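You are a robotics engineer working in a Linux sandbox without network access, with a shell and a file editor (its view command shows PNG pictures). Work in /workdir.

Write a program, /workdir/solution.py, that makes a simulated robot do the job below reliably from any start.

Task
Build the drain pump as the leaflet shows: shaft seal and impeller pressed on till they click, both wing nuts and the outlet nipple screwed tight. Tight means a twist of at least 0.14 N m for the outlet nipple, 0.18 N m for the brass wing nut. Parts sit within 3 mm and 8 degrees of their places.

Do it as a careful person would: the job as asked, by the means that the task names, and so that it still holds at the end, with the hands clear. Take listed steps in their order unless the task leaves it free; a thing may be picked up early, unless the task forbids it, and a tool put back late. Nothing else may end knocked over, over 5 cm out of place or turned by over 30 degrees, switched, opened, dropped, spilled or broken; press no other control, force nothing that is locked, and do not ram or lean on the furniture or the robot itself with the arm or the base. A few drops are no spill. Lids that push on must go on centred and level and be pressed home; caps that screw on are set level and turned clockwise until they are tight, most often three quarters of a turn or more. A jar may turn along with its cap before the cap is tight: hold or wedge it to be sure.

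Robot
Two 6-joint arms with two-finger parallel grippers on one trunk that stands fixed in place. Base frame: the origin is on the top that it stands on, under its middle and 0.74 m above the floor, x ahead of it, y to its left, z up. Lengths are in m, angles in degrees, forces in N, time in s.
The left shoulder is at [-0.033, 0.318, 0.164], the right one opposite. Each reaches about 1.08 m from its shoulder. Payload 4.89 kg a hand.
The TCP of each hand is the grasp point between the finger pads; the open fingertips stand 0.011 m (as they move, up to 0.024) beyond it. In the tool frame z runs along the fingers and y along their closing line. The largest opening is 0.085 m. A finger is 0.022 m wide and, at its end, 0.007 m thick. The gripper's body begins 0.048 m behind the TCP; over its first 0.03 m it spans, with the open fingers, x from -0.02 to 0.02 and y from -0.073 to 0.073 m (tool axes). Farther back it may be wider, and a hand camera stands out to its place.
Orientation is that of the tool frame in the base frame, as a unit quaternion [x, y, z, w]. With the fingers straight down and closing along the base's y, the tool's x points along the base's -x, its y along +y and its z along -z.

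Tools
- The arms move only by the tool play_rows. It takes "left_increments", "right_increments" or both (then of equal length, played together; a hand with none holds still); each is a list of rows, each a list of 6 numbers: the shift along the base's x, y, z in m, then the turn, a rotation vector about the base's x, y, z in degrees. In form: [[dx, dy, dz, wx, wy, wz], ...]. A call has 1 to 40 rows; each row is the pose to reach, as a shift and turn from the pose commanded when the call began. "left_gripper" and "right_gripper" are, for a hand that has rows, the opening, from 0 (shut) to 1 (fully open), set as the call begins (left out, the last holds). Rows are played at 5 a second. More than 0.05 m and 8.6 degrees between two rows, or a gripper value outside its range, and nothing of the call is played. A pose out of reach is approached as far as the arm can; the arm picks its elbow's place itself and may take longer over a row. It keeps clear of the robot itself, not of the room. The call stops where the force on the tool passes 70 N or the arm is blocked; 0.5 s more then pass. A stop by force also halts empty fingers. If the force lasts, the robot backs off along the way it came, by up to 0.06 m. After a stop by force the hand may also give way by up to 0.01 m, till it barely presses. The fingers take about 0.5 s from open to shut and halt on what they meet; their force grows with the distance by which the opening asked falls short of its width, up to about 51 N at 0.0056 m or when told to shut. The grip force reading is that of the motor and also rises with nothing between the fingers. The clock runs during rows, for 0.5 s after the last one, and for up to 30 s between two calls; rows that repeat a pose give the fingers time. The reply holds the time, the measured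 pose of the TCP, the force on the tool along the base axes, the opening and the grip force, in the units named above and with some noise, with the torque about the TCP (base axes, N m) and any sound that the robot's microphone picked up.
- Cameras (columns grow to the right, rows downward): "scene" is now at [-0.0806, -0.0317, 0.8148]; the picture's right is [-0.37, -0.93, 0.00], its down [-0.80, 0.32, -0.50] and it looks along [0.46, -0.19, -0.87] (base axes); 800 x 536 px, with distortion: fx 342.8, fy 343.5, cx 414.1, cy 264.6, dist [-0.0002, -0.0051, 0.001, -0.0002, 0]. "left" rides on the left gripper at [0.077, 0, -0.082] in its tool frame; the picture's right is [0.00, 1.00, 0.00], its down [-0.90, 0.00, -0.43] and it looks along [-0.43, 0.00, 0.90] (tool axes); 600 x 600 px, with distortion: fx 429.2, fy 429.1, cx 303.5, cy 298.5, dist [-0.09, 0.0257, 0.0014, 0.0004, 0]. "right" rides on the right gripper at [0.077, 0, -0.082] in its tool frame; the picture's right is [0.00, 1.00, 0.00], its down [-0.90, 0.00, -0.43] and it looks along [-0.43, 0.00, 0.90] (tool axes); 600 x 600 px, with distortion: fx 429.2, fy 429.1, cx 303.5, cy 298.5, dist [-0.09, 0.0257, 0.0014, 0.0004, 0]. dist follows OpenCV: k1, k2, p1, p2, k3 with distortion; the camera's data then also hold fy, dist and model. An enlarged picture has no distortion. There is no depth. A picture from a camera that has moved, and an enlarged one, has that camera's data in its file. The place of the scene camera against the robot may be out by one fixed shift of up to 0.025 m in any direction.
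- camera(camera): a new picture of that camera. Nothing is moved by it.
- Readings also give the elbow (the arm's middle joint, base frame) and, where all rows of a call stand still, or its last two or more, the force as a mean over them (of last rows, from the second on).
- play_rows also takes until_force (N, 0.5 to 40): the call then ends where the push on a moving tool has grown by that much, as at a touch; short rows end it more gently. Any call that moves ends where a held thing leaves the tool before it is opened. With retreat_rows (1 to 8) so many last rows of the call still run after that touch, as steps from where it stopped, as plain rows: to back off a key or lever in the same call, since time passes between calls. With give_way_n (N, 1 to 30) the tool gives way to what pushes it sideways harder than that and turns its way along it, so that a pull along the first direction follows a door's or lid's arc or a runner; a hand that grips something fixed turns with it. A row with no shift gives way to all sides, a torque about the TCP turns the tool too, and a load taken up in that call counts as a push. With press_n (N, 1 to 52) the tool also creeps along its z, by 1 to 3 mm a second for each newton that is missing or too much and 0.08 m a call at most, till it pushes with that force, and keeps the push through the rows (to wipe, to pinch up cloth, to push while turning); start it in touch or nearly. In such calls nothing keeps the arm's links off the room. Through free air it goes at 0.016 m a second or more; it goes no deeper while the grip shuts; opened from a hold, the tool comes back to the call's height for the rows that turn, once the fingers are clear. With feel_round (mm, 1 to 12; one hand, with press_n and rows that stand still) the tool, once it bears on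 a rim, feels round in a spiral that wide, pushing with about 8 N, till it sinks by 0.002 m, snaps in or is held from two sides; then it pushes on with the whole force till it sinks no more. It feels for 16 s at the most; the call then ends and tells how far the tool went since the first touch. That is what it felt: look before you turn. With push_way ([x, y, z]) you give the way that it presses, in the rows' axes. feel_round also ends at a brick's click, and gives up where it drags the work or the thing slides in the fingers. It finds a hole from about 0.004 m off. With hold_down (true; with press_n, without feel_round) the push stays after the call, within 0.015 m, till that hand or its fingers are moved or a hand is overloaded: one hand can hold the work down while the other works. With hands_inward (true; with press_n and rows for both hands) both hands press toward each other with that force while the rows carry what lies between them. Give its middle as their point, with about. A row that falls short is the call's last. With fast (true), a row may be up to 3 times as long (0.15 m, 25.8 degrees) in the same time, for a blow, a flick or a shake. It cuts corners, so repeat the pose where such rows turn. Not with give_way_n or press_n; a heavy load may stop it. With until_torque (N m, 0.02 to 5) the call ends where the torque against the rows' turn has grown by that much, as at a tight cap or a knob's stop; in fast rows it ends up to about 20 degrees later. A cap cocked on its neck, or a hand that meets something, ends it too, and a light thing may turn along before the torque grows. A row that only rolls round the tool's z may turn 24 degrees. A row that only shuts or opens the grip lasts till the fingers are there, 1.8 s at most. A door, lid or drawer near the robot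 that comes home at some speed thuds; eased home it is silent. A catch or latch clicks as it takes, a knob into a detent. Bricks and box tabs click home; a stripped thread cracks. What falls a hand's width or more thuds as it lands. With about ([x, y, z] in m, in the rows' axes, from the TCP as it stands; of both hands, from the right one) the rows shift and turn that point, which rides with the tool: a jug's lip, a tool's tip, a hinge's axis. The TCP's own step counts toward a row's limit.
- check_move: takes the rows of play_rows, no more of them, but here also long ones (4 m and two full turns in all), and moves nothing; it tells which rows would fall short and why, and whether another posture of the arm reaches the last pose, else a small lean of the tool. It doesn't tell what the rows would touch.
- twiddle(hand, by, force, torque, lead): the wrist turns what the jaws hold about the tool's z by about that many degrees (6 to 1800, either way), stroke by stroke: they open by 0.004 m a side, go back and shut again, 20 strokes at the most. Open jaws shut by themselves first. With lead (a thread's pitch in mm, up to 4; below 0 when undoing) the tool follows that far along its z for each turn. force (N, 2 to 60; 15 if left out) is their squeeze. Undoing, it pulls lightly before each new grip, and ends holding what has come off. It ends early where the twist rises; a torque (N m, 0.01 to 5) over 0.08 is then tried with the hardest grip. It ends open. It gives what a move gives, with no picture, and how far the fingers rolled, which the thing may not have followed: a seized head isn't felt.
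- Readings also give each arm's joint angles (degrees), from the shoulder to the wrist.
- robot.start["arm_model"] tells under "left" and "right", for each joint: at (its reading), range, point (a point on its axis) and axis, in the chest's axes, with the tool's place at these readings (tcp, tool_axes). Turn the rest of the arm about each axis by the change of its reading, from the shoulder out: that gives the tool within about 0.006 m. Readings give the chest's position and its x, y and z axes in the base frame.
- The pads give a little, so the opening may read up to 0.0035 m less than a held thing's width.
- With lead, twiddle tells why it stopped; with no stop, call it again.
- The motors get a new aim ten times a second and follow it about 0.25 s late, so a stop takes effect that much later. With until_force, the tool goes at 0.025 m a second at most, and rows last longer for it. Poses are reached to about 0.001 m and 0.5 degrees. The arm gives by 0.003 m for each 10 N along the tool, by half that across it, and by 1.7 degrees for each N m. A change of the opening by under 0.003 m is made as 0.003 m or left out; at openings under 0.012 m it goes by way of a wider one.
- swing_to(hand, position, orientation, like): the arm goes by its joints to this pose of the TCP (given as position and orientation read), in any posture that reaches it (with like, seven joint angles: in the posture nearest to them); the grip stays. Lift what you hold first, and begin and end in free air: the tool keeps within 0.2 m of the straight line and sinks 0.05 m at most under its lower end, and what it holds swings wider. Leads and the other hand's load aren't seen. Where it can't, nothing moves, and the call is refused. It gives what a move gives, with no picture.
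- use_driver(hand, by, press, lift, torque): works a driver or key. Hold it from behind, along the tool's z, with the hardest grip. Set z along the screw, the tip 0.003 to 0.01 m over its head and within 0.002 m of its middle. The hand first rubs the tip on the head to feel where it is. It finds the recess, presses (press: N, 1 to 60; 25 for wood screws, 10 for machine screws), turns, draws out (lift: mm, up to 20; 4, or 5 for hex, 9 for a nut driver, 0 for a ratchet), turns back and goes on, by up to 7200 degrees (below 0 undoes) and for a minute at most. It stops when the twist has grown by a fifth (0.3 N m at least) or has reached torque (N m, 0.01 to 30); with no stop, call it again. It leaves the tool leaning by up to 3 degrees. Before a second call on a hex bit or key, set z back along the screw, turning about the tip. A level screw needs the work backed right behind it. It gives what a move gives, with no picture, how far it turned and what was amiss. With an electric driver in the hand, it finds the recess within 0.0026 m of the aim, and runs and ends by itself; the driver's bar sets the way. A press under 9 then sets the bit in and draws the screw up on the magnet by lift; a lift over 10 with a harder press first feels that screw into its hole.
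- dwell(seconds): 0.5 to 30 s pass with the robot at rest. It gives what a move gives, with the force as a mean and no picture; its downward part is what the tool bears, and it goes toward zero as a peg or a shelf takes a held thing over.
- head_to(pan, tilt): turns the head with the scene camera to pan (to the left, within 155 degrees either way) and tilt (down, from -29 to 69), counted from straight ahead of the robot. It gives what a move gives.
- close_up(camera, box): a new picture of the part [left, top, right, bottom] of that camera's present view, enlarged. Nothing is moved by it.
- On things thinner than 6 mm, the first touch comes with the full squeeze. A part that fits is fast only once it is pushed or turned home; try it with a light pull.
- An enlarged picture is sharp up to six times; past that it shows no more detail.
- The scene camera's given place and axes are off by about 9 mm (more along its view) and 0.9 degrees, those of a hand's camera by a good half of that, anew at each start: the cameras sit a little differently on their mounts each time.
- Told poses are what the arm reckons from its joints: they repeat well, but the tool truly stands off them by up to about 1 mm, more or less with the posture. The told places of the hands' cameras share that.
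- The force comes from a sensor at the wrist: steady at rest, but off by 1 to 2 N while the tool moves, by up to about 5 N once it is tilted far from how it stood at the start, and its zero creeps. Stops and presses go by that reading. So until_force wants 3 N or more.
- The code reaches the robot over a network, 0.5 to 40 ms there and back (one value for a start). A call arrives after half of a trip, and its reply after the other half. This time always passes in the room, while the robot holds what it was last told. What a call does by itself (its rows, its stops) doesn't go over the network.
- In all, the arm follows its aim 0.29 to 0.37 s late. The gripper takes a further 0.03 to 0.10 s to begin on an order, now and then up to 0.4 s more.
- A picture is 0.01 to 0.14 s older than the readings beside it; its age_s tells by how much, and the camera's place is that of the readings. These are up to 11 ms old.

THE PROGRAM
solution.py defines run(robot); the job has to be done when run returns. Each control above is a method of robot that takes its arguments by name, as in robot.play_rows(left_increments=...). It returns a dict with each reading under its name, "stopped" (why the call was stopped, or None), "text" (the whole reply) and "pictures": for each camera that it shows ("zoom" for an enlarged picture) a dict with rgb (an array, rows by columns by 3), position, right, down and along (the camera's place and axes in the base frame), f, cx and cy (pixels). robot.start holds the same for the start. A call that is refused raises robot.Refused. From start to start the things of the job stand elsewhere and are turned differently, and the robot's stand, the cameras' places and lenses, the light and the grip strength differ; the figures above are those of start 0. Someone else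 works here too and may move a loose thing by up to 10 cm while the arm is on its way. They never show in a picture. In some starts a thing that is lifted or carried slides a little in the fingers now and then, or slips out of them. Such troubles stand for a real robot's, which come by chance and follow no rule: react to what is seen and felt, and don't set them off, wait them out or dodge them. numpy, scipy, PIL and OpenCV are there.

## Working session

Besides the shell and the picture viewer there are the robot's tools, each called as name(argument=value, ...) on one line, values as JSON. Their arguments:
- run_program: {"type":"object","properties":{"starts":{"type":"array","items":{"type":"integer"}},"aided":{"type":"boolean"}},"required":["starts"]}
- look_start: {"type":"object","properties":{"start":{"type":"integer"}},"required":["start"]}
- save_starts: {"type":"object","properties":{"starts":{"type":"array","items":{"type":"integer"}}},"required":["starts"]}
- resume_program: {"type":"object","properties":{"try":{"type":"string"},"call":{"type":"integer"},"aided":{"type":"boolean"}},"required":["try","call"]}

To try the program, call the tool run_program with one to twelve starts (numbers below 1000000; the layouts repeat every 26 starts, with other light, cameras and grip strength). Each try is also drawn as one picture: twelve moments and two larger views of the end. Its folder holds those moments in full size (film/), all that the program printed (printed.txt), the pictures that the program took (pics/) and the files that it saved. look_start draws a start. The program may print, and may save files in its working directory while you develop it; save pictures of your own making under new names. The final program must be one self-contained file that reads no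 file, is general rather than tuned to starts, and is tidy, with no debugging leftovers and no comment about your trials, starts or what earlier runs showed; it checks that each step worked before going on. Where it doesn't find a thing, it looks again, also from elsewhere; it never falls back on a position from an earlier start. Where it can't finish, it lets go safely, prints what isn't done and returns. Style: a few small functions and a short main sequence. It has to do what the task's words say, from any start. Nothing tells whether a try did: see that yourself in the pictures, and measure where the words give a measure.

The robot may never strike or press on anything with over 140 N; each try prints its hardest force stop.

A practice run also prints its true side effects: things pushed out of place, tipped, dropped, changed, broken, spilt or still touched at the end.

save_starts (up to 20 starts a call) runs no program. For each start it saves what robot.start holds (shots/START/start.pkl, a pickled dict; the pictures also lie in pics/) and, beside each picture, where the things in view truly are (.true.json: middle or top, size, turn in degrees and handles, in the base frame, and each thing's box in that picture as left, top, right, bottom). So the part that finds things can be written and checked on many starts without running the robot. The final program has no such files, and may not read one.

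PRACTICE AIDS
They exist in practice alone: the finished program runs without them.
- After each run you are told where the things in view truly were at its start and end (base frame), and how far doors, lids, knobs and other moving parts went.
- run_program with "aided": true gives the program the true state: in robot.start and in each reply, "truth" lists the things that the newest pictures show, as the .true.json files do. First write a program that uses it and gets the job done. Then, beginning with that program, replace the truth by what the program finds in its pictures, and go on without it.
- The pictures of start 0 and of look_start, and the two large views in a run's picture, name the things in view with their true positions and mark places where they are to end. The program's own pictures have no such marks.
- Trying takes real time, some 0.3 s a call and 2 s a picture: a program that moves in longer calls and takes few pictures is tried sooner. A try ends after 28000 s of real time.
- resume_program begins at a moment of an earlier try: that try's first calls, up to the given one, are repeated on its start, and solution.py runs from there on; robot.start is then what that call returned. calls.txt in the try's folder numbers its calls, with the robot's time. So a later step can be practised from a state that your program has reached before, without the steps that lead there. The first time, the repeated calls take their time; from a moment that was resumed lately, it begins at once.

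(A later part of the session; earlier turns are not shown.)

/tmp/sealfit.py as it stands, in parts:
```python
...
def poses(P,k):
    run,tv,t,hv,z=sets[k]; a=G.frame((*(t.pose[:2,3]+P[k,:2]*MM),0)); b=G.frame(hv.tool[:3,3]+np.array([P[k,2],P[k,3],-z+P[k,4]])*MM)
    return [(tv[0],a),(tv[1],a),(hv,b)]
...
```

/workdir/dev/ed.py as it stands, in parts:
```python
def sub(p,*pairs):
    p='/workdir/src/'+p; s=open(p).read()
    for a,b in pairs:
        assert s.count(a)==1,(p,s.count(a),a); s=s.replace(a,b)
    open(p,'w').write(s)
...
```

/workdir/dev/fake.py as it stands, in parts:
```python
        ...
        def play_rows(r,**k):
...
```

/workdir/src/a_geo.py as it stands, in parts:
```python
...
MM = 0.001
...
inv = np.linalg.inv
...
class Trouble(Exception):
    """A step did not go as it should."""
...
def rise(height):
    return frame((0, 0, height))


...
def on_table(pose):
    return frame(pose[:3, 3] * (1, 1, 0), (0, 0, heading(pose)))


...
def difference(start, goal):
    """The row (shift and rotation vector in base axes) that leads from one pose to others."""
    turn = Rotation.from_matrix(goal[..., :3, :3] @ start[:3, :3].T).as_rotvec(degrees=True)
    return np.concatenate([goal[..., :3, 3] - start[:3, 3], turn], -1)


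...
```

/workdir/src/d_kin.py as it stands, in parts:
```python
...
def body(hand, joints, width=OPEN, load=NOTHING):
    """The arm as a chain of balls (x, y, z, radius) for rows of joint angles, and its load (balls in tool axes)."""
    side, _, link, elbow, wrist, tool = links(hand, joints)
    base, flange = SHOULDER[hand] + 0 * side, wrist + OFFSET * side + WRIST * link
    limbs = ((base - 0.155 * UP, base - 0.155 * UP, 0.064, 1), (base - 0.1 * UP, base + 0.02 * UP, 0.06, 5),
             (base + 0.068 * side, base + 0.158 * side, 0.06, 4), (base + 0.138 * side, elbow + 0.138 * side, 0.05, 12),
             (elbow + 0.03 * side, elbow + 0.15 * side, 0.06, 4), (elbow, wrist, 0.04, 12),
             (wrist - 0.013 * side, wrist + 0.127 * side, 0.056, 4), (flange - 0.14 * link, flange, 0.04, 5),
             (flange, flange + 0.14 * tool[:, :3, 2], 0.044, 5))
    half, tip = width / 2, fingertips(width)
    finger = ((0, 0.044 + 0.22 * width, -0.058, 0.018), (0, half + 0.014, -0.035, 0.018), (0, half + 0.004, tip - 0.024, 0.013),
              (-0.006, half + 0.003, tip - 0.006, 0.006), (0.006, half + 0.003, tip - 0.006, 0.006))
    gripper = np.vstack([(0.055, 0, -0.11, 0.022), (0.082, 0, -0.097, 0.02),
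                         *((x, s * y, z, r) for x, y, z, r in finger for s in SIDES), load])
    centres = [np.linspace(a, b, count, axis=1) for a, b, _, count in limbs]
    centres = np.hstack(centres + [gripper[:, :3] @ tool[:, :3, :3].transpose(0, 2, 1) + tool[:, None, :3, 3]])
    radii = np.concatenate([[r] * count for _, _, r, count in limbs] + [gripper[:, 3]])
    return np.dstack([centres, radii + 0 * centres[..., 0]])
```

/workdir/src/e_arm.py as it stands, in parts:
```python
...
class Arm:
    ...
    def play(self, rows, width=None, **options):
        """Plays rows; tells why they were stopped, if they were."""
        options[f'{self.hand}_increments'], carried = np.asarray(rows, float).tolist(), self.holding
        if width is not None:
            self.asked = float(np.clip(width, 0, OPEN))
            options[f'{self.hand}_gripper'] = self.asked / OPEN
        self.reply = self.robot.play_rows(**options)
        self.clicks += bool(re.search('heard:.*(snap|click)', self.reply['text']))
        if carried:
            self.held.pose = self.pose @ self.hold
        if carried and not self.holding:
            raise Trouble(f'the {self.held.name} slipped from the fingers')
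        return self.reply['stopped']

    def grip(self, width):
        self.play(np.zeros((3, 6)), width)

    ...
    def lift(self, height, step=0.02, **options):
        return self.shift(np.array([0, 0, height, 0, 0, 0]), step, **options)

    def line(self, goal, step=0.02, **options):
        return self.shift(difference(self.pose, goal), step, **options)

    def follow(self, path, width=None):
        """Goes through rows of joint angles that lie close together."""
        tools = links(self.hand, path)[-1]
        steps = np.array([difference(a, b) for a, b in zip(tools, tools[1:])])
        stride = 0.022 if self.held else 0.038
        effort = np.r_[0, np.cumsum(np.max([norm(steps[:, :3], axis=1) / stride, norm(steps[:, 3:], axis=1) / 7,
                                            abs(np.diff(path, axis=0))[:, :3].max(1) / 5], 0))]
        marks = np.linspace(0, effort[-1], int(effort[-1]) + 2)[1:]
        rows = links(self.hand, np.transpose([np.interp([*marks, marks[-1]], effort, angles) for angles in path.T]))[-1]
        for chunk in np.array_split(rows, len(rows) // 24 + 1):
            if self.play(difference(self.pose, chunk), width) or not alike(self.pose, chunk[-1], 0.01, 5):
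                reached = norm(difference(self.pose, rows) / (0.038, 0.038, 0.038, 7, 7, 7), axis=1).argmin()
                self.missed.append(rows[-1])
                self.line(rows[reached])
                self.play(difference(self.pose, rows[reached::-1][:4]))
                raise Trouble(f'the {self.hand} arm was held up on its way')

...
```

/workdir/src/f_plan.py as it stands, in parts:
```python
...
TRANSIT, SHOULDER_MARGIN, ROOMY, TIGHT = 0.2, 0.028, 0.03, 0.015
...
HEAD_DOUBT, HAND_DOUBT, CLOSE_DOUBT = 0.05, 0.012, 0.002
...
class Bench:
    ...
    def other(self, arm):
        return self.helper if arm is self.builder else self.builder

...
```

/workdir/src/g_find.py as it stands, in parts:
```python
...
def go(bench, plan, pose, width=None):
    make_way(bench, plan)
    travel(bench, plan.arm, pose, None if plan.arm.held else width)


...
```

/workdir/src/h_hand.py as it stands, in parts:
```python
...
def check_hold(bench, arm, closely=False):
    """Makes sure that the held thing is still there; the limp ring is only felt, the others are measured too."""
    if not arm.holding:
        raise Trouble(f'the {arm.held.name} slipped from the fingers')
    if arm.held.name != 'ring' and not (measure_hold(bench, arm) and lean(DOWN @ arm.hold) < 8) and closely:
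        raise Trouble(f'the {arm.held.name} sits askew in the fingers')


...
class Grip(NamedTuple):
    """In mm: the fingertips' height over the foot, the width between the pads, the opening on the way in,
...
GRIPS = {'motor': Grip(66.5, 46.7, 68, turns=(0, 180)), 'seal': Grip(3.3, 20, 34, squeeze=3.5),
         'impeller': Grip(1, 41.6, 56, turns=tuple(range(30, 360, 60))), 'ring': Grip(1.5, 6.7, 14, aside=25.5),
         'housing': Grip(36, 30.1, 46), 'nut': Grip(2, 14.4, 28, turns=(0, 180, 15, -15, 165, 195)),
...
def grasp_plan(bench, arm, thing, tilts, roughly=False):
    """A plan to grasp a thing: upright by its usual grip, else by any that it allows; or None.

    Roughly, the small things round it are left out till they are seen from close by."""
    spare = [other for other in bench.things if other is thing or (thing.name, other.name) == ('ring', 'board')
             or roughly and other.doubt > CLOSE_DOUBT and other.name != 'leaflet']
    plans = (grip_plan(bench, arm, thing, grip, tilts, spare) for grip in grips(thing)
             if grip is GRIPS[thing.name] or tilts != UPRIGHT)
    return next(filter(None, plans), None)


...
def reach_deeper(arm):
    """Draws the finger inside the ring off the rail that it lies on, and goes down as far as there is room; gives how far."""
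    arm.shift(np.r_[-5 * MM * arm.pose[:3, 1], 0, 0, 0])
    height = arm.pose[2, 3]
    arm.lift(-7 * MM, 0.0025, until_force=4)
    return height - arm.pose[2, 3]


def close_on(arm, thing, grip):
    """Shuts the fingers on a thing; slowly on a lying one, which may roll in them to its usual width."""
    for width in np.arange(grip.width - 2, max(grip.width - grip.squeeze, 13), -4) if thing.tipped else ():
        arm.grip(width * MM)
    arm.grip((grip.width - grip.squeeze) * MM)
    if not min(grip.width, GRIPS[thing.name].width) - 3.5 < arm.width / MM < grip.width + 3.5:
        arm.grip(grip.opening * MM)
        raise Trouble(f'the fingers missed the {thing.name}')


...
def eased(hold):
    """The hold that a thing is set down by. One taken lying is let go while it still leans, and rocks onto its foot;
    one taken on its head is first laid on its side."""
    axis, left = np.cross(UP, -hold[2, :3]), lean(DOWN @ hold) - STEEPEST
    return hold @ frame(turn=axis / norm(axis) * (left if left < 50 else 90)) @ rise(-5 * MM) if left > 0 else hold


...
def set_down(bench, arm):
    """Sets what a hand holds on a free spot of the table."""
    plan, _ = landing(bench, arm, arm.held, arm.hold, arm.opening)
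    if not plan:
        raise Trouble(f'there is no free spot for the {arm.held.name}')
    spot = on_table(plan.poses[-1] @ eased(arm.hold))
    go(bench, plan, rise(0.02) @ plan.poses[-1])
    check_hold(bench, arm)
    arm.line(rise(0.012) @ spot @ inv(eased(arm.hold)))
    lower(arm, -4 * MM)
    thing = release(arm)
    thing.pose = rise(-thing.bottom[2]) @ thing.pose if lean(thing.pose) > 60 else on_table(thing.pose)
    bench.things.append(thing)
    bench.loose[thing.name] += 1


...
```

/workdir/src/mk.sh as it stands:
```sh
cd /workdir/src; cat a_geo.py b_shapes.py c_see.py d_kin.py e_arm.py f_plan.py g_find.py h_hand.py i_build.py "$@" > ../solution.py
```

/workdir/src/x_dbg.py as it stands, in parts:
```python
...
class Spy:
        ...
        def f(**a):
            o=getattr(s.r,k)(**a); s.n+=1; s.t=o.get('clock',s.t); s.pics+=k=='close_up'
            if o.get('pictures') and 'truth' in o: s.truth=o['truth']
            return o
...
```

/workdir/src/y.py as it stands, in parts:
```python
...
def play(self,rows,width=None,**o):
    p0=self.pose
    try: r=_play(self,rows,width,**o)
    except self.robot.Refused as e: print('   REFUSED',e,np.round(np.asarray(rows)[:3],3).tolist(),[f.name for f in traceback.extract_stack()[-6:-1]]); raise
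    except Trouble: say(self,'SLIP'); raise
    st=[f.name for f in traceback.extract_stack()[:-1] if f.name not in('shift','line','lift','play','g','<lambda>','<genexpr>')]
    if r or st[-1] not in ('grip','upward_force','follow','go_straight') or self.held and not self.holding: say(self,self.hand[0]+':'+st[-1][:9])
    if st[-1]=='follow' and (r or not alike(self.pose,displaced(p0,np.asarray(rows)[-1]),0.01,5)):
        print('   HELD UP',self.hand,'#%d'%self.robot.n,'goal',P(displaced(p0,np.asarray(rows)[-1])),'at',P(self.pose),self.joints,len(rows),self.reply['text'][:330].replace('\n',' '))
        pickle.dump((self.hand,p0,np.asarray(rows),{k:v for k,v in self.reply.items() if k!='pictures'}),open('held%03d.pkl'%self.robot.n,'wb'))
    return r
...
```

```bash
cd /workdir && grep -n "inv \|ball" runs/050_start75/log.txt | grep -v tumbled | cut -c1-200 | head -50; awk '/^STEP 14/,0' runs/050_start75/log.txt | grep -v "^  [rl]:\|tumbled" | cut -c1-200 | head -30
```

```text
11:   inv leaflet (523.9 -106.9 0.0 | -42.4 lean 0.0) doubt 0.012 score 0.60
12:   inv board (228.6 -170.1 0.0 | -35.4 lean 0.0) doubt 0.012 score 0.83
13:   inv motor (352.1 -285.7 0.0 | 105.2 lean 0.0) doubt 0.012 score 0.75
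14:   inv ring (169.9 -131.5 19.0 | 0.0 lean 0.0) doubt 0.012 score 0.89
15:   inv housing (469.9 -478.8 0.0 | -48.3 lean 0.0) doubt 0.012 score 0.83
16:   inv impeller (187.1 -325.9 0.0 | 38.8 lean 0.0) doubt 0.012 score 0.75
17:   inv nut (599.8 -635.4 0.0 | 28.6 lean 0.0) doubt 0.012 score 0.74
18:   inv seal (266.4 -364.3 0.0 | 0.0 lean 0.0) doubt 0.012 score 0.73
19:   inv nipple (457.3 -650.4 0.0 | 0.0 lean 0.0) doubt 0.012 score 0.62
20:   inv nut (528.2 -711.3 0.0 | 150.6 lean 0.0) doubt 0.012 score 0.63
376:STEP 14 put the ball in call 548 t=888 cpu=78
381:   seen ball (292.9 -50.2 0.0 | -0.0 lean 0.0) doubt 0.012 score 0.89
382:   track ball True (291.4 -50.4 0.0 | 0.0 lean 0.0) share 0.94 o081_ball
383:TROUBLE neither hand can move the ball ['lay_ball', 'fetch', 'make_handy', 'relocate']
387:   seen ball (292.0 -50.5 0.0 | -0.0 lean 0.0) doubt 0.012 score 0.88
388:   track ball True (291.6 -50.6 0.0 | 0.0 lean 0.0) share 0.94 o082_ball
389:TROUBLE neither hand can move the ball ['lay_ball', 'fetch', 'make_handy', 'relocate']
393:   seen ball (291.9 -50.6 0.0 | -0.0 lean 0.0) doubt 0.012 score 0.86
394:   track ball True (291.5 -50.7 0.0 | 0.0 lean 0.0) share 0.94 o083_ball
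395:TROUBLE neither hand can move the ball ['lay_ball', 'fetch', 'make_handy', 'relocate']
399:   seen ball (292.5 -50.3 0.0 | -0.0 lean 0.0) doubt 0.012 score 0.87
400:   track ball True (291.3 -50.7 0.0 | 0.0 lean 0.0) share 0.94 o084_ball
401:TROUBLE neither hand can move the ball ['lay_ball', 'fetch', 'make_handy', 'relocate']
405:   seen ball (291.7 -51.3 0.0 | 0.0 lean 0.0) doubt 0.012 score 0.87
406:   track ball True (291.4 -50.5 0.0 | 0.0 lean 0.0) share 0.94 o085_ball
407:TROUBLE neither hand can move the ball ['lay_ball', 'fetch', 'make_handy', 'relocate']
411:   seen ball (291.9 -51.0 0.0 | -0.0 lean 0.0) doubt 0.012 score 0.84
412:   track ball True (291.6 -50.4 0.0 | 0.0 lean 0.0) share 0.88 o086_ball
413:TROUBLE neither hand can move the ball ['lay_ball', 'fetch', 'make_handy', 'relocate']
417:   seen ball (291.9 -51.0 0.0 | 0.0 lean 0.0) doubt 0.012 score 0.87
418:   track ball True (291.3 -50.6 0.0 | 0.0 lean 0.0) share 0.94 o087_ball
419:TROUBLE neither hand can move the ball ['lay_ball', 'fetch', 'make_handy', 'relocate']
423:   seen ball (293.1 -51.1 0.0 | 0.0 lean 0.0) doubt 0.012 score 0.89
424:   track ball True (291.6 -50.5 0.0 | 0.0 lean 0.0) share 0.94 o088_ball
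425:TROUBLE neither hand can move the ball ['lay_ball', 'fetch', 'make_handy', 'relocate']
429:   seen ball (291.6 -51.1 0.0 | 0.0 lean 0.0) doubt 0.012 score 0.83
430:   track ball True (291.5 -50.2 0.0 | 0.0 lean 0.0) share 0.94 o089_ball
431:TROUBLE neither hand can move the ball ['lay_ball', 'fetch', 'make_handy', 'relocate']
435:   seen ball (292.0 -50.6 0.0 | -0.0 lean 0.0) doubt 0.012 score 0.86
436:   track ball True (291.5 -50.7 0.0 | 0.0 lean 0.0) share 0.94 o090_ball
437:TROUBLE neither hand can move the ball ['lay_ball', 'fetch', 'make_handy', 'relocate']
441:   seen ball (292.0 -50.8 0.0 | 0.0 lean 0.0) doubt 0.012 score 0.87
442:   track ball True (291.4 -50.3 0.0 | 0.0 lean 0.0) share 0.94 o091_ball
443:TROUBLE neither hand can move the ball ['lay_ball', 'fetch', 'make_handy', 'relocate']
447:   seen ball (292.2 -50.5 0.0 | -0.0 lean 0.0) doubt 0.012 score 0.85
448:   track ball True (291.3 -50.4 0.0 | 0.0 lean 0.0) share 0.94 o092_ball
449:TROUBLE neither hand can move the ball ['lay_ball', 'fetch', 'make_handy', 'relocate']
450:Gave up: neither hand can move the ball. Not done: put the ball in; start the nipple; run the nipple down; tighten the nipple.
STEP 14 put the ball in call 548 t=888 cpu=78
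   seen nipple (452.1 -643.5 0.0 | 0.0 lean 0.0) doubt 0.012 score 0.71
   seen motor (354.3 -293.0 0.0 | 106.2 lean 0.0) doubt 0.012 score 0.83
   seen board (229.8 -177.6 0.0 | -34.8 lean 0.0) doubt 0.012 score 0.72
   seen motor (352.6 -294.0 0.0 | 105.8 lean 0.0) doubt 0.012 score 0.86
   seen ball (292.9 -50.2 0.0 | -0.0 lean 0.0) doubt 0.012 score 0.89
   track ball True (291.4 -50.4 0.0 | 0.0 lean 0.0) share 0.94 o081_ball
TROUBLE neither hand can move the ball ['lay_ball', 'fetch', 'make_handy', 'relocate']
   seen board (229.9 -177.9 0.0 | -34.9 lean 0.0) doubt 0.012 score 0.69
   seen ball (292.0 -50.5 0.0 | -0.0 lean 0.0) doubt 0.012 score 0.88
   track ball True (291.6 -50.6 0.0 | 0.0 lean 0.0) share 0.94 o082_ball
TROUBLE neither hand can move the ball ['lay_ball', 'fetch', 'make_handy', 'relocate']
   seen board (229.8 -178.0 0.0 | -34.9 lean 0.0) doubt 0.012 score 0.70
   seen ball (291.9 -50.6 0.0 | -0.0 lean 0.0) doubt 0.012 score 0.86
   track ball True (291.5 -50.7 0.0 | 0.0 lean 0.0) share 0.94 o083_ball
TROUBLE neither hand can move the ball ['lay_ball', 'fetch', 'make_handy', 'relocate']
   seen board (227.6 -176.6 0.0 | -35.0 lean 0.0) doubt 0.012 score 0.81
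   seen ball (292.5 -50.3 0.0 | -0.0 lean 0.0) doubt 0.012 score 0.87
   track ball True (291.3 -50.7 0.0 | 0.0 lean 0.0) share 0.94 o084_ball
TROUBLE neither hand can move the ball ['lay_ball', 'fetch', 'make_handy', 'relocate']
   seen board (229.9 -178.4 0.0 | -34.9 lean 0.0) doubt 0.012 score 0.70
   seen ball (291.7 -51.3 0.0 | 0.0 lean 0.0) doubt 0.012 score 0.87
   track ball True (291.4 -50.5 0.0 | 0.0 lean 0.0) share 0.94 o085_ball
TROUBLE neither hand can move the ball ['lay_ball', 'fetch', 'make_handy', 'relocate']
   seen board (227.6 -176.6 0.0 | -35.0 lean 0.0) doubt 0.012 score 0.80
   seen ball (291.9 -51.0 0.0 | -0.0 lean 0.0) doubt 0.012 score 0.84
   track ball True (291.6 -50.4 0.0 | 0.0 lean 0.0) share 0.88 o086_ball
TROUBLE neither hand can move the ball ['lay_ball', 'fetch', 'make_handy', 'relocate']
   seen board (229.9 -178.1 0.0 | -34.9 lean 0.0) doubt 0.012 score 0.71
   seen ball (291.9 -51.0 0.0 | 0.0 lean 0.0) doubt 0.012 score 0.87
```

View /workdir/runs/050_start75/film.png

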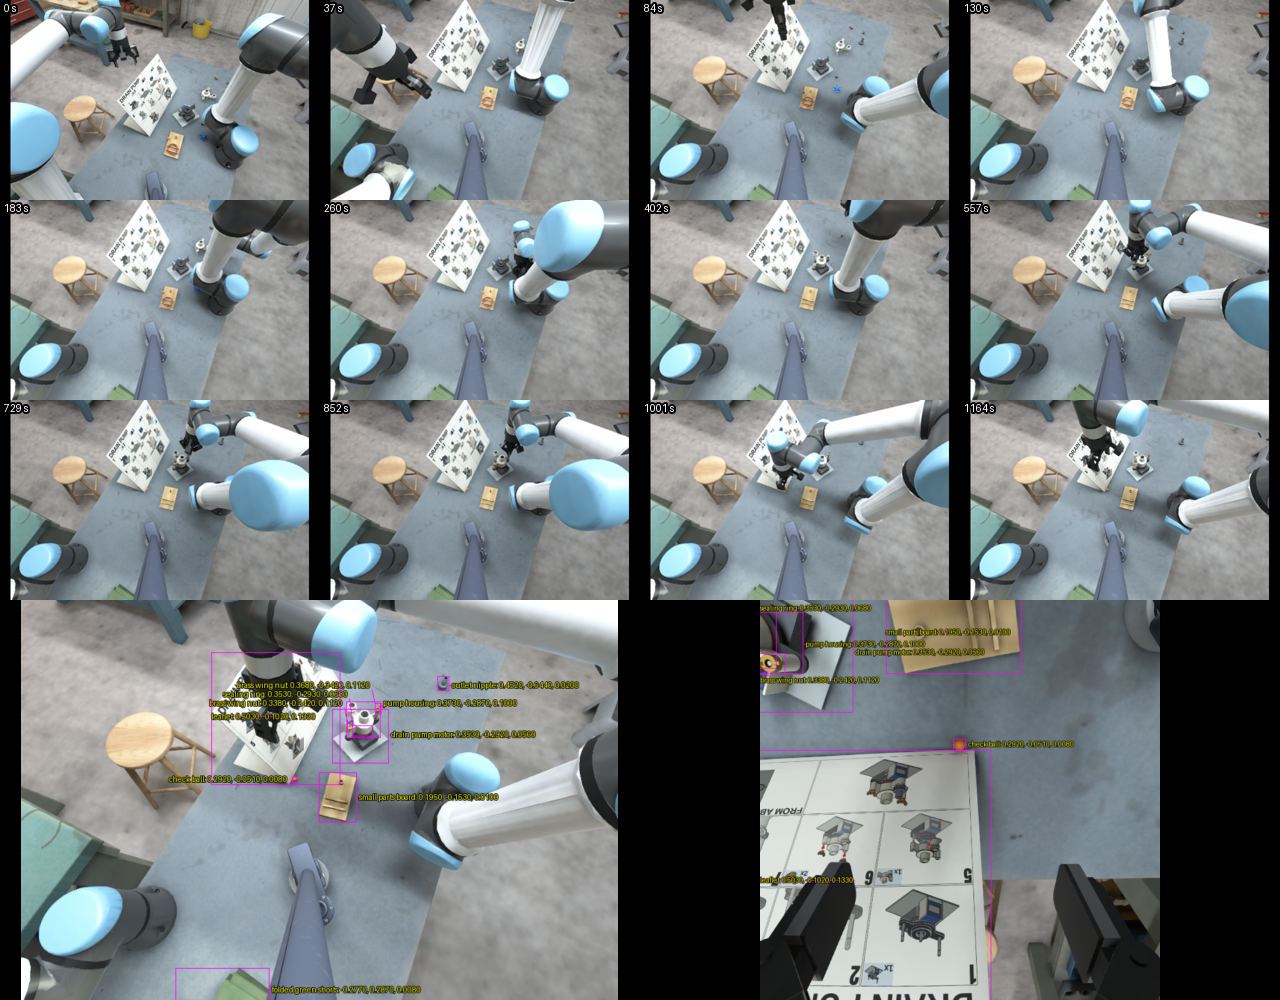

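```bash
cd /workdir && cat src/b_shapes.py
```

```text
# ---------------------------------------------------------------- shapes of the things

def post(r, z0, z1, x=0, y=0):
    return x, y, 0, 0, r, z0, z1


def block(x0, x1, y0, y1, z0, z1):
    return (x0 + x1) / 2, (y0 + y1) / 2, (x1 - x0) / 2, (y1 - y0) / 2, 0, z0, z1


def rim(r, z, x=0, y=0, arc=(0, 360)):
    """Points on a level circle, each with its tangent."""
    count = int(np.clip(2 * r, 16, 48) * (arc[1] - arc[0]) / 360)
    a = np.radians(np.linspace(*arc, count, endpoint=False))
    return np.c_[x + r * np.cos(a), y + r * np.sin(a), z + 0 * a, -np.sin(a), np.cos(a), 0 * a]


def line(*corners):
    """Points on a chain of straight edges, each with its tangent."""
    parts = []
    for a, b in zip(np.array(corners[:-1], float), np.array(corners[1:], float)):
        points = np.linspace(a, b, int(np.clip(norm(b - a) / 2, 3, 14)) + 2)[1:-1]
        parts.append(np.c_[points, 0 * points + (b - a) / norm(b - a)])
    return np.vstack(parts)


def rectangle(x0, x1, y0, y1, z):
    return line((x0, y0, z), (x1, y0, z), (x1, y1, z), (x0, y1, z), (x0, y0, z))


def on_panel(x, up):
    """A point of the leaflet's slanted sheet."""
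    return x, 0.47 * up - 95, 0.89 * up


def hidden(solids, points, eye):
    """Which points have one of the upright solids between them and the eye."""
    x, y, half_x, half_y, r, z0, z1 = solids.T
    way, skin = ((eye - points) / norm(eye - points, axis=1, keepdims=True) + 1e-9)[:, None], 0.4 * MM
    offset = points[:, None] - np.c_[x, y, (z0 + z1) / 2]
    half = np.c_[half_x + r, half_y + r, (z1 - z0) / 2] - skin
    ends = np.stack([(-half - offset) / way, (half - offset) / way])
    near, far = np.maximum(ends.min(0).max(2), 0), ends.max(0).min(2)
    way, offset = way[..., :2], offset[..., :2]
    middle = -dot(offset, way) / dot(way, way)
    chord = np.sqrt(np.maximum(middle ** 2 - (dot(offset, offset) - (r - skin) ** 2) / dot(way, way), 0))
    chord[:, r == 0] = np.inf
    return (np.minimum(far, middle + chord) > np.maximum(near, middle - chord)).any(1)


class Shape:
    """Edges, round walls and solids of a thing, or its radius as a ball, in mm from the middle of its foot."""

    def __init__(self, edges=(), walls=(), solids=(), ball=0):
        self.ball = ball * MM
        self.edges = np.vstack([np.zeros((0, 6)), *edges]) * [MM, MM, MM, 1, 1, 1]
        self.walls = np.reshape(walls, (-1, 7)) * MM
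        self.solids = np.reshape(solids, (-1, 7)) * MM

    @property
    def radius(self):
        return norm(self.edges[:, :2], axis=1).max()

    @property
    def height(self):
        return self.solids[:, 6].max()

    def plus(self, other, place):
        """This shape with another one that stands on it, unturned, at a place."""
        x, y, z = place
        both = Shape()
        both.edges = np.vstack([self.edges, other.edges + (x, y, z, 0, 0, 0)])
        both.walls = np.vstack([self.walls, other.walls + (x, y, 0, 0, 0, z, z)])
        both.solids = np.vstack([self.solids, other.solids + (x, y, 0, 0, 0, z, z)])
        return both

    def outline(self, eye):
        """The edge points and tangents that an eye at this place of the shape's frame sees."""
        if self.ball:
            axes = np.linalg.svd([eye - self.ball * UP])[2][[1, 2, 0]]
            return (self.edges[:, :3] - self.ball * UP) @ axes + self.ball * UP, self.edges[:, 3:] @ axes
        edges = [self.edges]
        for x, y, _, _, r, z0, z1 in self.walls:
            bearing = np.arctan2(eye[1] - y, eye[0] - x)
            spread = np.arccos(min(r / np.hypot(eye[0] - x, eye[1] - y), 1))
            for a in (bearing - spread, bearing + spread):
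                edges.append([(x + r * np.cos(a), y + r * np.sin(a), z, 0, 0, 1) for z in np.linspace(z0, z1, 10)[1:-1]])
        edges = np.vstack(edges)
        edges = edges[~hidden(self.solids, edges[:, :3], eye)]
        return edges[:, :3], edges[:, 3:]


SIDES = (-1, 1)
STUD, OUTLET = 52.4, -56.5
MOTOR = Shape(
    [rim(2.1, 93.7), rim(23.7, 74.2), rim(11.4, 74.2), rim(23.7, 65.4), rectangle(-70, 70, -55, 55, 6),
     line((32, -22, 49.4), (32, 45, 49.4), (-32, 45, 49.4), (-32, -22, 49.4))]
    + [rim(33.2, z, arc=arc) for z in (59.6, 65.4) for arc in ((20, 160), (200, 340))]
    + [rim(2, 111, s * STUD) for s in SIDES]
    + [rim(11, 65.4, s * STUD, arc=(90 - 90 * s - 90, 90 - 90 * s + 90)) for s in SIDES]
    + [line((s * 32, t * 11, 65.4), (s * STUD, t * 11, 65.4)) for s in SIDES for t in SIDES]
    + [line((s * 21.1, -24, 55.5), (s * 21.1, -52.4, 55.5), (s * 24.2, -52.4, 55.5), (s * 24.2, -24, 55.5))
       for s in SIDES],
    [post(2.95, 75, 93), post(2.9, 66, 99, -STUD), post(2.9, 66, 99, STUD)],
    [block(-70, 70, -55, 55, 0, 6), block(-32, 32, -22, 45, 6, 49.4), block(-24.2, 24.2, -52.4, -22, 6, 55.5),
     post(25, 49, 60), post(33.2, 59.6, 65.4), block(-62, 62, -11, 11, 59.6, 65.4), post(23.7, 65.4, 74.2),
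     post(2.9, 74, 93.7), post(2.9, 65, 111, -STUD), post(2.9, 65, 111, STUD)])
SEAL = Shape([rim(10, 0.6), rim(10, 11.7), rim(7.42, 12.4), rim(4.85, 12.4), rim(3.38, 12)],
             [post(10, 0, 12)], [post(10, 0, 12)])
IMPELLER = Shape(
    [rim(21.2, 0), rim(21.2, 2.7), rim(6.55, 13.15)]
    + [line(*carry(spin(a), np.array([(7, s * 1.2, 12.9), (20.9, s * 1.2, 12.9)])))
       for a in range(0, 360, 60) for s in SIDES],
    [], [post(21.2, 0, 2.7), post(6.55, 0, 13.15)])
RING = Shape([rim(r, z)[::2] for r in (24.2, 29.15) for z in (0.8, 4.4)], [],
             [post(2.5, 0, 4.4, x, y) for x, y in rim(26.7, 0)[::2, :2]])
HOUSING = Shape(
    [rim(29.4, 0), rim(29.4, 31.2), rim(15.1, 57.5), rim(10.85, 57.5),
     rim(12.5, 42, y=OUTLET), rim(9.05, 42, y=OUTLET), rim(16.2, 31.2, y=OUTLET)]
    + [rim(r, z, s * STUD) for r, z in ((8.15, 0), (8.15, 31.2), (3.3, 31.2)) for s in SIDES],
    [post(29.4, 2, 31), post(14.5, 32, 50), post(12.5, 4, 28, y=OUTLET)] + [post(8.15, 2, 31, s * STUD) for s in SIDES],
    [post(29.4, 0, 31.2), post(14.5, 31, 57.5), post(12.5, 0, 42, y=OUTLET), post(16.2, 29, 31.2, y=OUTLET),
     block(-46, 46, -1, 1, 0, 27.6), block(-10, 10, -47, -23, 2, 22)] + [post(8.15, 0, 31.2, s * STUD) for s in SIDES])
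WING = (5.9, 10), (10.1, 18.1), (14.4, 18.1), (16, 12.3), (11.3, 3.5)
NUT = Shape(
    [rim(7.35, 0), rim(3.47, 10), rim(7.35, 10, arc=(20, 160)), rim(7.35, 10, arc=(200, 340))]
    + [line(*((s * x, t * 1.5, z) for x, z in WING)) for s in SIDES for t in SIDES],
    [post(7.35, 0, 10)],
    [post(7.35, 0, 10), block(-11.5, 11.5, -1.5, 1.5, 2.2, 10)]
    + [block(x, x + 6.5, -1.5, 1.5, 7, 17) for x in (-15.5, 9)])
BALL = Shape([rim(8, 8)], [], [post(8, 0, 16)], ball=8)
NIPPLE = Shape([rim(16.9, 0), rim(16.8, 13.8), rim(8.19, 39.9), rim(5.94, 39.9)],
               [post(17, 0, 13.8), post(9.3, 17, 35)], [post(16.8, 0, 13.8), post(8.5, 13, 39.5)])
FINISHED = Shape(solids=[post(15.1, 0, 129), post(9.3, 0, 143, y=OUTLET)]
                 + [post(15.5, 0, 121, s * STUD) for s in SIDES]).plus(MOTOR, (0, 0, 0))
BOARD = Shape([rectangle(-110, 30, -40, 40, 9), rim(7.5, 17), rim(4, 17)], [],
              [block(-110, 30, -40, 40, 0, 9), post(7.5, 9, 17)] + [block(x, x + 6, -34, 34, 9, 19) for x in (-85, -61)])
LEAFLET = Shape(
    [line(on_panel(-x, b), on_panel(x, b)) for x, b in ((210, 0), (203, 94), (203, 182), (203, 268), (210, 297))]
    + [line(on_panel(x, a), on_panel(x, b))
       for x, a, b in ((-210, 0, 297), (-101, 94, 268), (0, 7, 268), (101, 94, 268), (210, 0, 297))],
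    [], [block(-210, 210, on_panel(0, b + 33)[1] - 1, 47 if b else 97, 0.89 * b, 0.89 * (b + 33)) for b in range(0, 297, 33)])
PRINT = np.array([[mark == '.' for mark in row] for row in reversed("""
............................
###########.................
............#......#........
......#.....##.....#........
.......................#....
..###....##.....##.....##...
.####..####...........###...
..###...#####.####..........
........#####...#..#........
.....##............##.....#.
..##............#......#....
..##.....##.....##.....##...
..###....##.....##.....##...
..###....##......###...##...
.................###........
.....##...........#####.....
.....####.........#####.....
.....####.........#####.....
....#####.........#####.....
....######........#####.....""".split())], np.float32)


class Kind(NamedTuple):
    """period: the turn that leaves it as it was (0: round). circles: radius and height (mm) of edges round its axis.
    skin: such a circle on it, where the logarithms of red over green and green over blue lie within tint.
    grain: the pixel (mm) of the search for it. needs: the least score of a match. floor: its usual height."""
    name: str
    shape: Shape
    period: int
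    circles: tuple
    skin: tuple
    tint: tuple
    grain: float
    needs: float
    floor: float = 0.0
    count: int = 1


GREY, PURE_BRASS = (-0.25, 0.25, -0.25, 0.25), (-0.05, 0.45, 0.47, 1.8)
KINDS = {kind.name: kind for kind in (
    Kind('leaflet', LEAFLET, 360, (), (), GREY, 6, 0),
    Kind('board', BOARD, 360, ((7.5, 17), (4, 17)), (20, 9), (0.05, 0.5, 0.1, 0.8), 1.5, 0.52),
    Kind('motor', MOTOR, 360, ((11.4, 74), (23.7, 74), (33.2, 63)), (18, 74), GREY, 2, 0.44),
    Kind('housing', HOUSING, 360, ((10.9, 57), (15.1, 57), (29.4, 31)), (24, 31), GREY, 2, 0.5),
    Kind('impeller', IMPELLER, 60, ((21.2, 2),), (14, 5), (-1.5, -0.15, -1.5, -0.15), 2, 0.45),
    Kind('ring', RING, 0, ((24.3, 2.5), (29.3, 2.5)), (26.8, 4), (0.4, 2, -0.3, 0.5), 2, 0.45, floor=0.019),
    Kind('nipple', NIPPLE, 0, ((5.9, 40), (16.8, 10)), (13, 14), GREY, 1.5, 0.5),
    Kind('ball', BALL, 0, ((8, 8),), (3, 8), (0.3, 1.5, 0.4, 2.5), 2, 0.62),
    Kind('nut', NUT, 180, ((3.5, 10), (7.5, 8)), (7, 8), (-0.05, 0.45, 0.2, 1.8), 1.5, 0.45, count=2),
    Kind('seal', SEAL, 0, ((4.5, 12), (7.6, 12), (10.3, 9)), (7, 12), GREY, 1.2, 0.52))}


class Thing:
    """A thing at a pose that may be off by doubt (m); score tells how well it matched a picture."""

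    def __init__(self, kind, pose, doubt=0.0, score=0.0):
        self.kind, self.name, self.shape = kind, kind.name, kind.shape
        self.pose, self.doubt, self.score = pose, doubt, score

    @property
    def middle(self):
        return carry(self.pose, UP * self.shape.edges[:, 2].mean())

    @property
    def balls(self):
        """Points on its edges, as balls without size."""
        return np.pad(carry(self.pose, self.shape.edges[::4, :3]), ((0, 0), (0, 1)))

    @property
    def bottom(self):
        """The lowest point of its foot or edges."""
        points = carry(self.pose, np.vstack([np.zeros(3), self.shape.edges[:, :3]]))
        return points[points[:, 2].argmin()]

    @property
    def tipped(self):
        return lean(self.pose) > 45

    def at(self, pose):
        twin = copy.copy(self)
        twin.pose = pose
        return twin
```

```bash
cd /workdir && cat src/c_see.py; ls runs/050_start75/pics 2>/dev/null | wc -l
```

```text
# ---------------------------------------------------------------- measuring in pictures

def fingertips(width):
    """How far the fingertips stand beyond the TCP at this opening."""
    return min(np.sqrt(0.0571 ** 2 - (width / 2 - 0.005) ** 2) - 0.032, 0.024)


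def shaded(balls, points, eye):
    """Which points have one of the balls between them and the eye."""
    rays, centres = points - eye, balls[:, :3] - eye
    lengths, onto = dot(rays, rays)[:, None], rays @ centres.T
    part = np.clip(onto / lengths, 0.1, 1)
    return (dot(centres, centres) - 2 * part * onto + part ** 2 * lengths < balls[:, 3] ** 2).any(1)


class View:
    """An undistorted picture; mount is the small error of its camera's told place (a row)."""

    def __init__(self, picture, mount, balls=np.zeros((0, 4)), tool=None, width=0.0):
        self.rgb, self.f = picture['rgb'], picture['f']
        self.centre = np.array([picture['cx'], picture['cy']])
        axes = np.transpose([picture['right'], picture['down'], picture['along']])
        self.told = frame(picture['position'], Rotation.from_matrix(axes).as_rotvec(degrees=True))
        self.mount, self.balls, self.tool, self.width, self.screens = mount, balls, tool, width, []
        self.fields = {}
        self.tones = np.sqrt(cv2.GaussianBlur(self.rgb.astype(np.float32), (0, 0), 1.0) + 4)

    @property
    def camera(self):
        return self.told @ frame(self.mount[:3], self.mount[3:])

    def project(self, points):
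        local = carry(inv(self.camera), points)
        return self.f * local[..., :2] / np.maximum(local[..., 2:], MM) + self.centre

    def shows(self, points):
        """Which points lie in the picture and not behind the robot or one of the screening things."""
        pixels, eye = self.project(points), self.camera[:3, 3]
        inside = ((pixels > 4) & (pixels < np.array(self.rgb.shape[1::-1]) - 5)).all(1)
        inside &= ~shaded(self.balls, points, eye)
        for thing in self.screens:
            inside &= ~hidden(thing.shape.solids, carry(inv(thing.pose), points), carry(inv(thing.pose), eye))
        if self.tool is None:
            return inside
        gap, tip = self.width / 2 / MM - 1, fingertips(self.width) / MM + 2
        fingers = [block(-x, x, *sorted((s * gap, s * (gap + thick))), -80, tip - back)
                   for x, thick, back in ((13, 11, 0), (15, 22, 22), (21, 45, 40)) for s in SIDES]
        to_tool = inv(self.tool)
        return inside & ~hidden(np.array(fingers) * MM, carry(to_tool, points), (to_tool @ self.camera)[:3, 3])

    def colours(self, points):
        return cv2.remap(self.tones, self.project(points).astype(np.float32), None, cv2.INTER_LINEAR,
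                         borderMode=cv2.BORDER_REPLICATE)

    def directions(self, blur):
        if blur not in self.fields:
            self.fields[blur] = directions(self.tones, blur)
        return self.fields[blur]

    def outline(self, thing):
        """A thing's visible edge points: in its own frame, as pixels, and their normals in the picture."""
        points, tangents = thing.shape.outline((inv(thing.pose) @ self.camera)[:3, 3])
        shown = self.shows(carry(thing.pose, points))
        points, tangents = points[shown], tangents[shown]
        pixels = self.project(carry(thing.pose, points))
        along = self.project(carry(thing.pose, points + 0.1 * MM * tangents)) - pixels
        return points, pixels, along[:, ::-1] * (1, -1) / (norm(along, axis=1, keepdims=True) + 1e-9)

    def edges_near(self, pixels, normals, reach):
        """For each pixel, how far along its normal the likeliest edge lies, and how strong that is."""
        steps = np.linspace(-reach, reach, 41)
        step, profile = steps[1] - steps[0], 0
        for aside in (-2, 0, 2):
            at = (pixels + aside * normals[:, ::-1] * (1, -1))[:, None] + steps[:, None] * normals[:, None]
            profile += cv2.remap(self.tones, at.astype(np.float32), None, cv2.INTER_CUBIC,
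                                 borderMode=cv2.BORDER_REPLICATE) / 3
        slope = norm(gaussian_filter1d(profile, max(0.7, 0.7 / step), axis=1, order=1, mode='nearest'), axis=2) / step
        peaks = (slope[:, 1:-1] >= slope[:, :-2]) & (slope[:, 1:-1] > slope[:, 2:])
        best = (peaks * np.sqrt(slope[:, 1:-1]) * np.exp(-(steps[1:-1] / reach) ** 2)).argmax(1)
        rows = np.arange(len(best))
        a, b, c = (slope[rows, best + k] for k in range(3))
        between = np.clip(0.5 * (a - c) / np.minimum(a - 2 * b + c, -1e-9), -1, 1)
        return steps[best + 1] + step * between, b * peaks[rows, best]


def edge_equations(view, thing, reach):
    """How far (m) the picture's edges lie from the model's, and how that changes with its pose and the mount."""
    points, pixels, normals = view.outline(thing)
    if len(points) < 8:
        return np.zeros(0), np.zeros((0, 12)), np.zeros(0), 1.0
    camera, world = view.camera, carry(thing.pose, points)
    local = carry(inv(camera), world)
    pixel = local[:, 2].mean() / view.f
    offsets, strength = view.edges_near(pixels, normals, max(reach / pixel, 2.5))
    across = np.c_[normals, -dot(normals, local[:, :2]) / local[:, 2]] * (local[:, 2].mean() / local[:, 2:])
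    in_base = across @ camera[:3, :3].T
    slopes = np.c_[in_base, np.radians(np.cross(world - thing.pose[:3, 3], in_base)),
                   -across, -np.radians(np.cross(local, across))]
    return offsets * pixel, slopes, np.clip(strength / 0.4, 0, 1) * (strength > 0.08), pixel


FIXED, STANDING = (0,) * 6, (0.02, 0.02, 0, 0, 0, 20)
RAISED, LEANING = (0.02, 0.02, 0.02, 0, 0, 20), (0.02, 0.02, 0.02, 20, 20, 20)
FINE = (2, 1.5, 1, 0.7, 0.5, 0.4)


def fit(views, thing, reaches, freedom=STANDING, mount_freedom=FIXED, axes=np.eye(3)):
    """Moves a thing (and the views' mount) till its edges match the pictures; gives the share that do.

    freedom is how far it is likely to be off, in shifts and turns along the axes."""
    spread = block_diag(axes * freedom[:3], axes * freedom[3:], np.diag(mount_freedom))
    moved = np.zeros(12)
    for reach in np.array(reaches) * MM:
        equations = [edge_equations(view, thing, reach) for view in views]
        gaps, slopes, weights = (np.concatenate(part) for part in list(zip(*equations))[:3])
        if len(gaps) == 0:
            return 0.0
        scale = max(reach / 3, 0.8 * max(e[3] for e in equations))
        slopes, step = slopes @ spread, np.zeros(12)
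        for _ in range(10):
            trust = (weights / (1 + ((gaps - slopes @ step) / scale) ** 2)) ** 2 / (3 * scale) ** 2
            step = np.linalg.solve(slopes.T * trust @ slopes + np.eye(12), slopes.T * trust @ gaps - moved)
        moved += step
        thing.pose = displaced(thing.pose, (spread @ step)[:6])
        views[0].mount += (spread @ step)[6:]
        hits = weights * (abs(gaps - slopes @ step) < 1.5 * scale)
    by_view = np.split(hits, np.cumsum([len(e[0]) for e in equations]))
    return np.prod([part.mean() ** (len(part) / len(hits)) for part in by_view if len(part)])


def directions(tones, blur):
    """The edge direction at each pixel as a doubled angle, of length up to 1."""
    tones = cv2.GaussianBlur(tones, (0, 0), blur)
    slope = cv2.Sobel(tones, cv2.CV_32F, 1, 0) + 1j * cv2.Sobel(tones, cv2.CV_32F, 0, 1)
    return (slope ** 2).sum(2) / ((abs(slope) ** 2).sum(2) + 4 / blur ** 2)


def slide(view, thing, reach, turns=(0,), grain=1.0):
    """Shifts a thing over the table, by up to reach, and turns it to where its outline fits the picture best.

    grain is the blur (mm) at which they are compared."""
    pixel = norm(thing.middle - view.camera[:3, 3]) / view.f
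    blur = max(round(grain * MM / pixel), 1.5)
    field, start, best, step = view.directions(blur), thing.pose, 0.0, 1.25 * blur * pixel
    grid = np.arange(-int(reach / step), int(reach / step) + 1) * step
    shifts = np.array(list(itertools.product(grid, grid, [0])))
    moves = view.project(thing.middle + shifts) - view.project(thing.middle)
    for turn in turns:
        trial = thing.at(start @ spin(turn))
        _, pixels, normals = view.outline(trial)
        if len(pixels) < 12:
            continue
        at = np.clip(pixels[::2] + moves[:, None] + 0.5, 0, np.array(field.shape[::-1]) - 1).astype(int)
        scores = (field[at[..., 1], at[..., 0]] @ (normals[::2] @ (1, -1j)) ** 2).real / at.shape[1]
        if scores.max() > best:
            best, thing.pose = scores.max(), frame(shifts[scores.argmax()]) @ trial.pose
    return best


def circle_map(view, kind, ground):
    """How well the circles round a kind's axis match the picture, for each place on a grid of the table."""
    score = 0
    for radius, height in kind.circles:
        field = directions(view.colours(ground + UP * (height * MM + kind.floor)), 0.9)
        span = np.arange(-int(radius / kind.grain) - 1, int(radius / kind.grain) + 2)
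        offset = span + 1j * span[:, None]
        weight = np.maximum(1 - abs(abs(offset) - radius / kind.grain), 0)
        kernel = weight / weight.sum() * np.exp(2j * np.angle(offset))
        score += cv2.filter2D(field.real, -1, kernel.real) + cv2.filter2D(field.imag, -1, kernel.imag)
    return score / len(kind.circles)


def print_map(view, light, pose, ground):
    """How well the leaflet's print matches the picture, for each place on a grid in the axes of a pose."""
    match = power = 0
    for row, pattern in enumerate(PRINT - PRINT.mean()):
        pixels = view.project(carry(pose, ground + np.array(on_panel(7, 15 * row + 7)) * MM))
        seen = cv2.remap(light, pixels.astype(np.float32), None, cv2.INTER_LINEAR)
        match += cv2.filter2D(seen, -1, pattern[None])
        power += cv2.filter2D(seen ** 2, -1, 1 + 0 * pattern[None])
    return match / np.sqrt(PRINT.size * PRINT.var() * (power + 0.3 * PRINT.size))


def leaflet_in(view, guess=None):
    """The leaflet where its print matches a picture best, anywhere or near a guess; None if it doesn't."""
    start, reach, turns = (guess.pose, 6, range(-8, 9, 2)) if guess else (frame(), 45, range(0, 360, 5))
    grain = 0.015 * view.f / norm(start[:3, 3] + 0.13 * UP - view.camera[:3, 3])
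    light = view.tones.min(2)
    light = np.clip(cv2.GaussianBlur(light, (0, 0), 0.3 * grain) - cv2.GaussianBlur(light, (0, 0), 2 * grain), -2, 2)
    ground = np.dstack(np.meshgrid(np.arange(-reach - 14, reach + 15), np.arange(-reach, reach + 1), [0])) * 0.015
    scores = np.array([print_map(view, light, start @ spin(turn), ground)[:, 14:-14] for turn in turns])
    turn, *place = np.unravel_index(scores.argmax(), scores.shape)
    leaflet = Thing(KINDS['leaflet'], start @ spin(turns[turn]) @ frame(ground[:, 14:][tuple(place)]), score=scores.max())
    return leaflet if leaflet.score > 0.22 and fit([view], leaflet, (10, 8, 6, 4, 4), (0.02, 0.02, 0, 0, 0, 5)) > 0.3 else None


def of_tint(kind, tones):
    tints, (low, high) = -2 * np.diff(np.log(tones)), np.reshape(kind.tint, (2, 2)).T
    return ((low < tints) & (tints < high)).all(-1)


def tinted(view, thing):
    """Whether the picture has the thing's colour at its place."""
    radius, height = thing.kind.skin
    spots = np.array([rim(8, 0)[:, :3] * part * radius / 8 + height * UP for part in (0.8, 1, 1.2)]) * MM
    return of_tint(thing.kind, view.colours(carry(thing.pose, spots))).mean() > (0.7 if thing.kind.tint is GREY else 0.25)


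def match(view, thing, reaches, freedom=STANDING):
    """Fits a thing to a picture, and scores it by how many of its edges are in view and agree."""
    share = fit([view], thing, reaches, freedom)
    shown = view.shows(carry(thing.pose, thing.shape.edges[:, :3])).mean()
    thing.score = np.sqrt(share * slide(view, thing, 0, grain=0) * min(shown / 0.8, 1))
    return thing.score


def matches(view, thing, reach, turns=None):
    """Fits a thing that stands within reach, at any turn if none are given; tells whether it is there."""
    kind = thing.kind
    if turns is None:
        turns = np.arange(0, kind.period or 1, min(np.degrees(4 * kind.grain * MM / thing.shape.radius), 10))
    slide(view, thing, reach, turns, kind.grain)
    return match(view, thing, np.array([2, 1.4, 1, 1]) * kind.grain) > kind.needs and tinted(view, thing)


def sightings(view, kind, area, plausible):
    """The things of a kind that a picture shows standing at plausible places in an area of the table (two corners)."""
    ground = np.dstack(np.meshgrid(*(np.arange(low, high, kind.grain * MM) for low, high in np.transpose(area)), [0]))
    scores = circle_map(view, kind, ground)
    peaks = (scores == cv2.dilate(scores, np.ones((9, 9)))) & (scores > 0.3)
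    things = [Thing(kind, frame(place + UP * kind.floor)) for place in ground[peaks][np.argsort(-scores[peaks])[:150]]]
    things = itertools.compress(things, view.shows(np.reshape([thing.middle for thing in things], (-1, 3))))
    things = itertools.islice((thing for thing in things if tinted(view, thing) and plausible(thing)), 2 + 2 * kind.count)
    return sorted((thing for thing in things if matches(view, thing, 2 * kind.grain * MM)), key=lambda thing: -thing.score)


def lumps(view, kind):
    """The lines of sight along which edges of a kind's colour run in all directions, as round a small thing."""
    size = 0.6 * kind.shape.radius * view.f / view.camera[2, 3]
    field = view.directions(1.5) * cv2.dilate(of_tint(kind, view.tones).astype(np.uint8), np.ones((5, 5)))
    strength, across, slanted = (cv2.GaussianBlur(part, (0, 0), size) for part in (abs(field), field.real, field.imag))
    scores = strength - np.hypot(across, slanted)
    peaks = np.argwhere((scores == cv2.dilate(scores, np.ones((int(2 * size),) * 2))) & (scores > 0.15))[:, ::-1]
    return np.c_[(peaks - view.centre) / view.f, np.ones(len(peaks))] @ view.camera[:3, :3].T


def tumbled(view, kind, point):
    """The thing of a kind that fits a picture best near a point, whether standing, leaning or lying."""
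    tilts = (25, 60, 90, 110, 127) if kind.name in TIPPED_GRIPS else (25,)
    rests = [frame()] + [spin(turn) @ frame(turn=(tilt, 0, 0)) for tilt in tilts for turn in range(0, 360, 15)]
    trials = [Thing(kind, frame(point) @ rest @ rise(-kind.shape.height / 2)) for rest in rests]
    trials.sort(key=lambda trial: -slide(view, trial, 0.004 + 0.5 * kind.shape.radius, range(0, kind.period or 1, 20)))
    return max(trials[:8], key=lambda trial: match(view, trial, (3, 2) + FINE, LEANING))
0
```

```bash
cd /workdir && grep -h -B3 "limit at 70" runs/0[34]*/log.txt | cut -c1-150 | grep -v "^--" | awk '/limit|stopped in row 1/ || 1' | grep -A3 "track\|reach_rou" | tail -42; python3 - <<'EOF'
import sys; sys.path.insert(0,'dev')
from ed import *
sub('d_kin.py',("(flange, flange + 0.14 * tool[:, :3, 2], 0.044, 5))","(flange - 0.025 * tool[:, :3, 2], flange + 0.14 * tool[:, :3, 2], 0.044, 5))"))
sub('h_hand.py',("""    spot = on_table(plan.poses[-1] @ eased(arm.hold))
    go(bench, plan, rise(0.02) @ plan.poses[-1])
    check_hold(bench, arm)
    arm.line(rise(0.012) @ spot @ inv(eased(arm.hold)))
""","""    go(bench, plan, rise(0.02) @ plan.poses[-1])
    check_hold(bench, arm)
    hold = eased(arm.hold)
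    arm.line(rise(0.012) @ on_table(plan.poses[-1] @ hold) @ inv(hold))
"""),
("""             or roughly and other.doubt > CLOSE_DOUBT and other.name != 'leaflet']""",
"""             or (bench.margin == TIGHT if other.name == 'leaflet' else roughly and other.doubt > CLOSE_DOUBT)]"""),
("""    Roughly, the small things round it are left out till they are seen from close by.\"\"\"""",
"""    Roughly, the small things round it are left out till they are seen from close by.
    Where room is tight, the fingertips may come right up to the leaflet.\"\"\""""),
("""    arm.lift(-7 * MM, 0.0025, until_force=4)
""","""    if arm.lift(-7 * MM, 0.0025, until_force=4):
        arm.lift(1.1 * MM)
"""),
("""    arm.grip((grip.width - grip.squeeze) * MM)
    if not min""","""    if arm.grip((grip.width - grip.squeeze) * MM):
        arm.lift(1.1 * MM, width=arm.asked)
    if not min"""),
("'impeller': Grip(1, 41.6","'impeller': Grip(1.5, 41.6"))
sub('e_arm.py',("""        self.reply = self.robot.play_rows(**options)
""","""        try:
            self.reply = self.robot.play_rows(**options)
        except self.robot.Refused as refusal:
            raise Trouble(f'a move of the {self.hand} arm was refused') from refusal
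"""),
("""                self.line(rows[reached])
                self.play(difference(self.pose, rows[reached::-1][:4]))
""","""                for row in rows[reached::-1][:4]:
                    self.line(row, 0.04)
"""),
("""        self.play(np.zeros((3, 6)), width)""","""        return self.play(np.zeros((3, 6)), width)"""))
sub('y.py',("""    except self.robot.Refused as e: print('   REFUSED',e,np.round(np.asarray(rows)[:3],3).tolist(),[f.name for f in traceback.extract_stack()[-6:-1]]); raise
""",""))
EOF
cat > src/z.py <<'EOF'
RESUME=('050_start75',14)
STEPS=STEPS[:15]
EOF
sh src/mk.sh x_dbg.py y.py z.py
```

```text
   track nut True (500.1 -664.4 7.3 | 144.5 lean 88.8) share 0.72 o012_nut
  r:reach_rou #284 t=442 (494.6 -672.5 27.3 | -125.7 lean 0.3) w=46.1 g=0 F=[0.4 0.1 0.2] T=[-0.02  0.07  0.01]  
  r:reach_rou #285 t=443 (494.3 -672.6 24.1 | -125.7 lean 0.3) w=46.1 g=0 F=[ 0.3 -0.3 -0.3] T=[0.04 0.05 0.02]  
  r:grip    #286 t=444 (495.1 -673.4 24.0 | -125.7 lean 0.1) w=28.4 g=0 F=[ 0.2  0.1 -0.3] T=[-0.02  0.05  0.01] stopped in row 1 (right hand): the fo
   track nut True (555.9 -631.9 7.3 | 158.0 lean 90.1) share 0.78 o094_nut
  r:reach_rou #641 t=1070 (552.5 -641.1 26.4 | -112.0 lean 0.2) w=46.4 g=0 F=[ 0.1 -0.2 -0.2] T=[0.02 0.02 0.02]  
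  r:reach_rou #642 t=1071 (552.2 -641.0 23.1 | -112.0 lean 0.2) w=46.4 g=0 F=[-0.1  0.  -0.1] T=[ 0.   -0.02  0.01]  
  r:grip    #643 t=1072 (551.6 -640.8 24.0 | -112.0 lean 0.1) w=3.2 g=39 F=[ 0.4 -0.5  0.4] T=[0.07 0.02 0.02] stopped in row 2 (right hand): the forc
```

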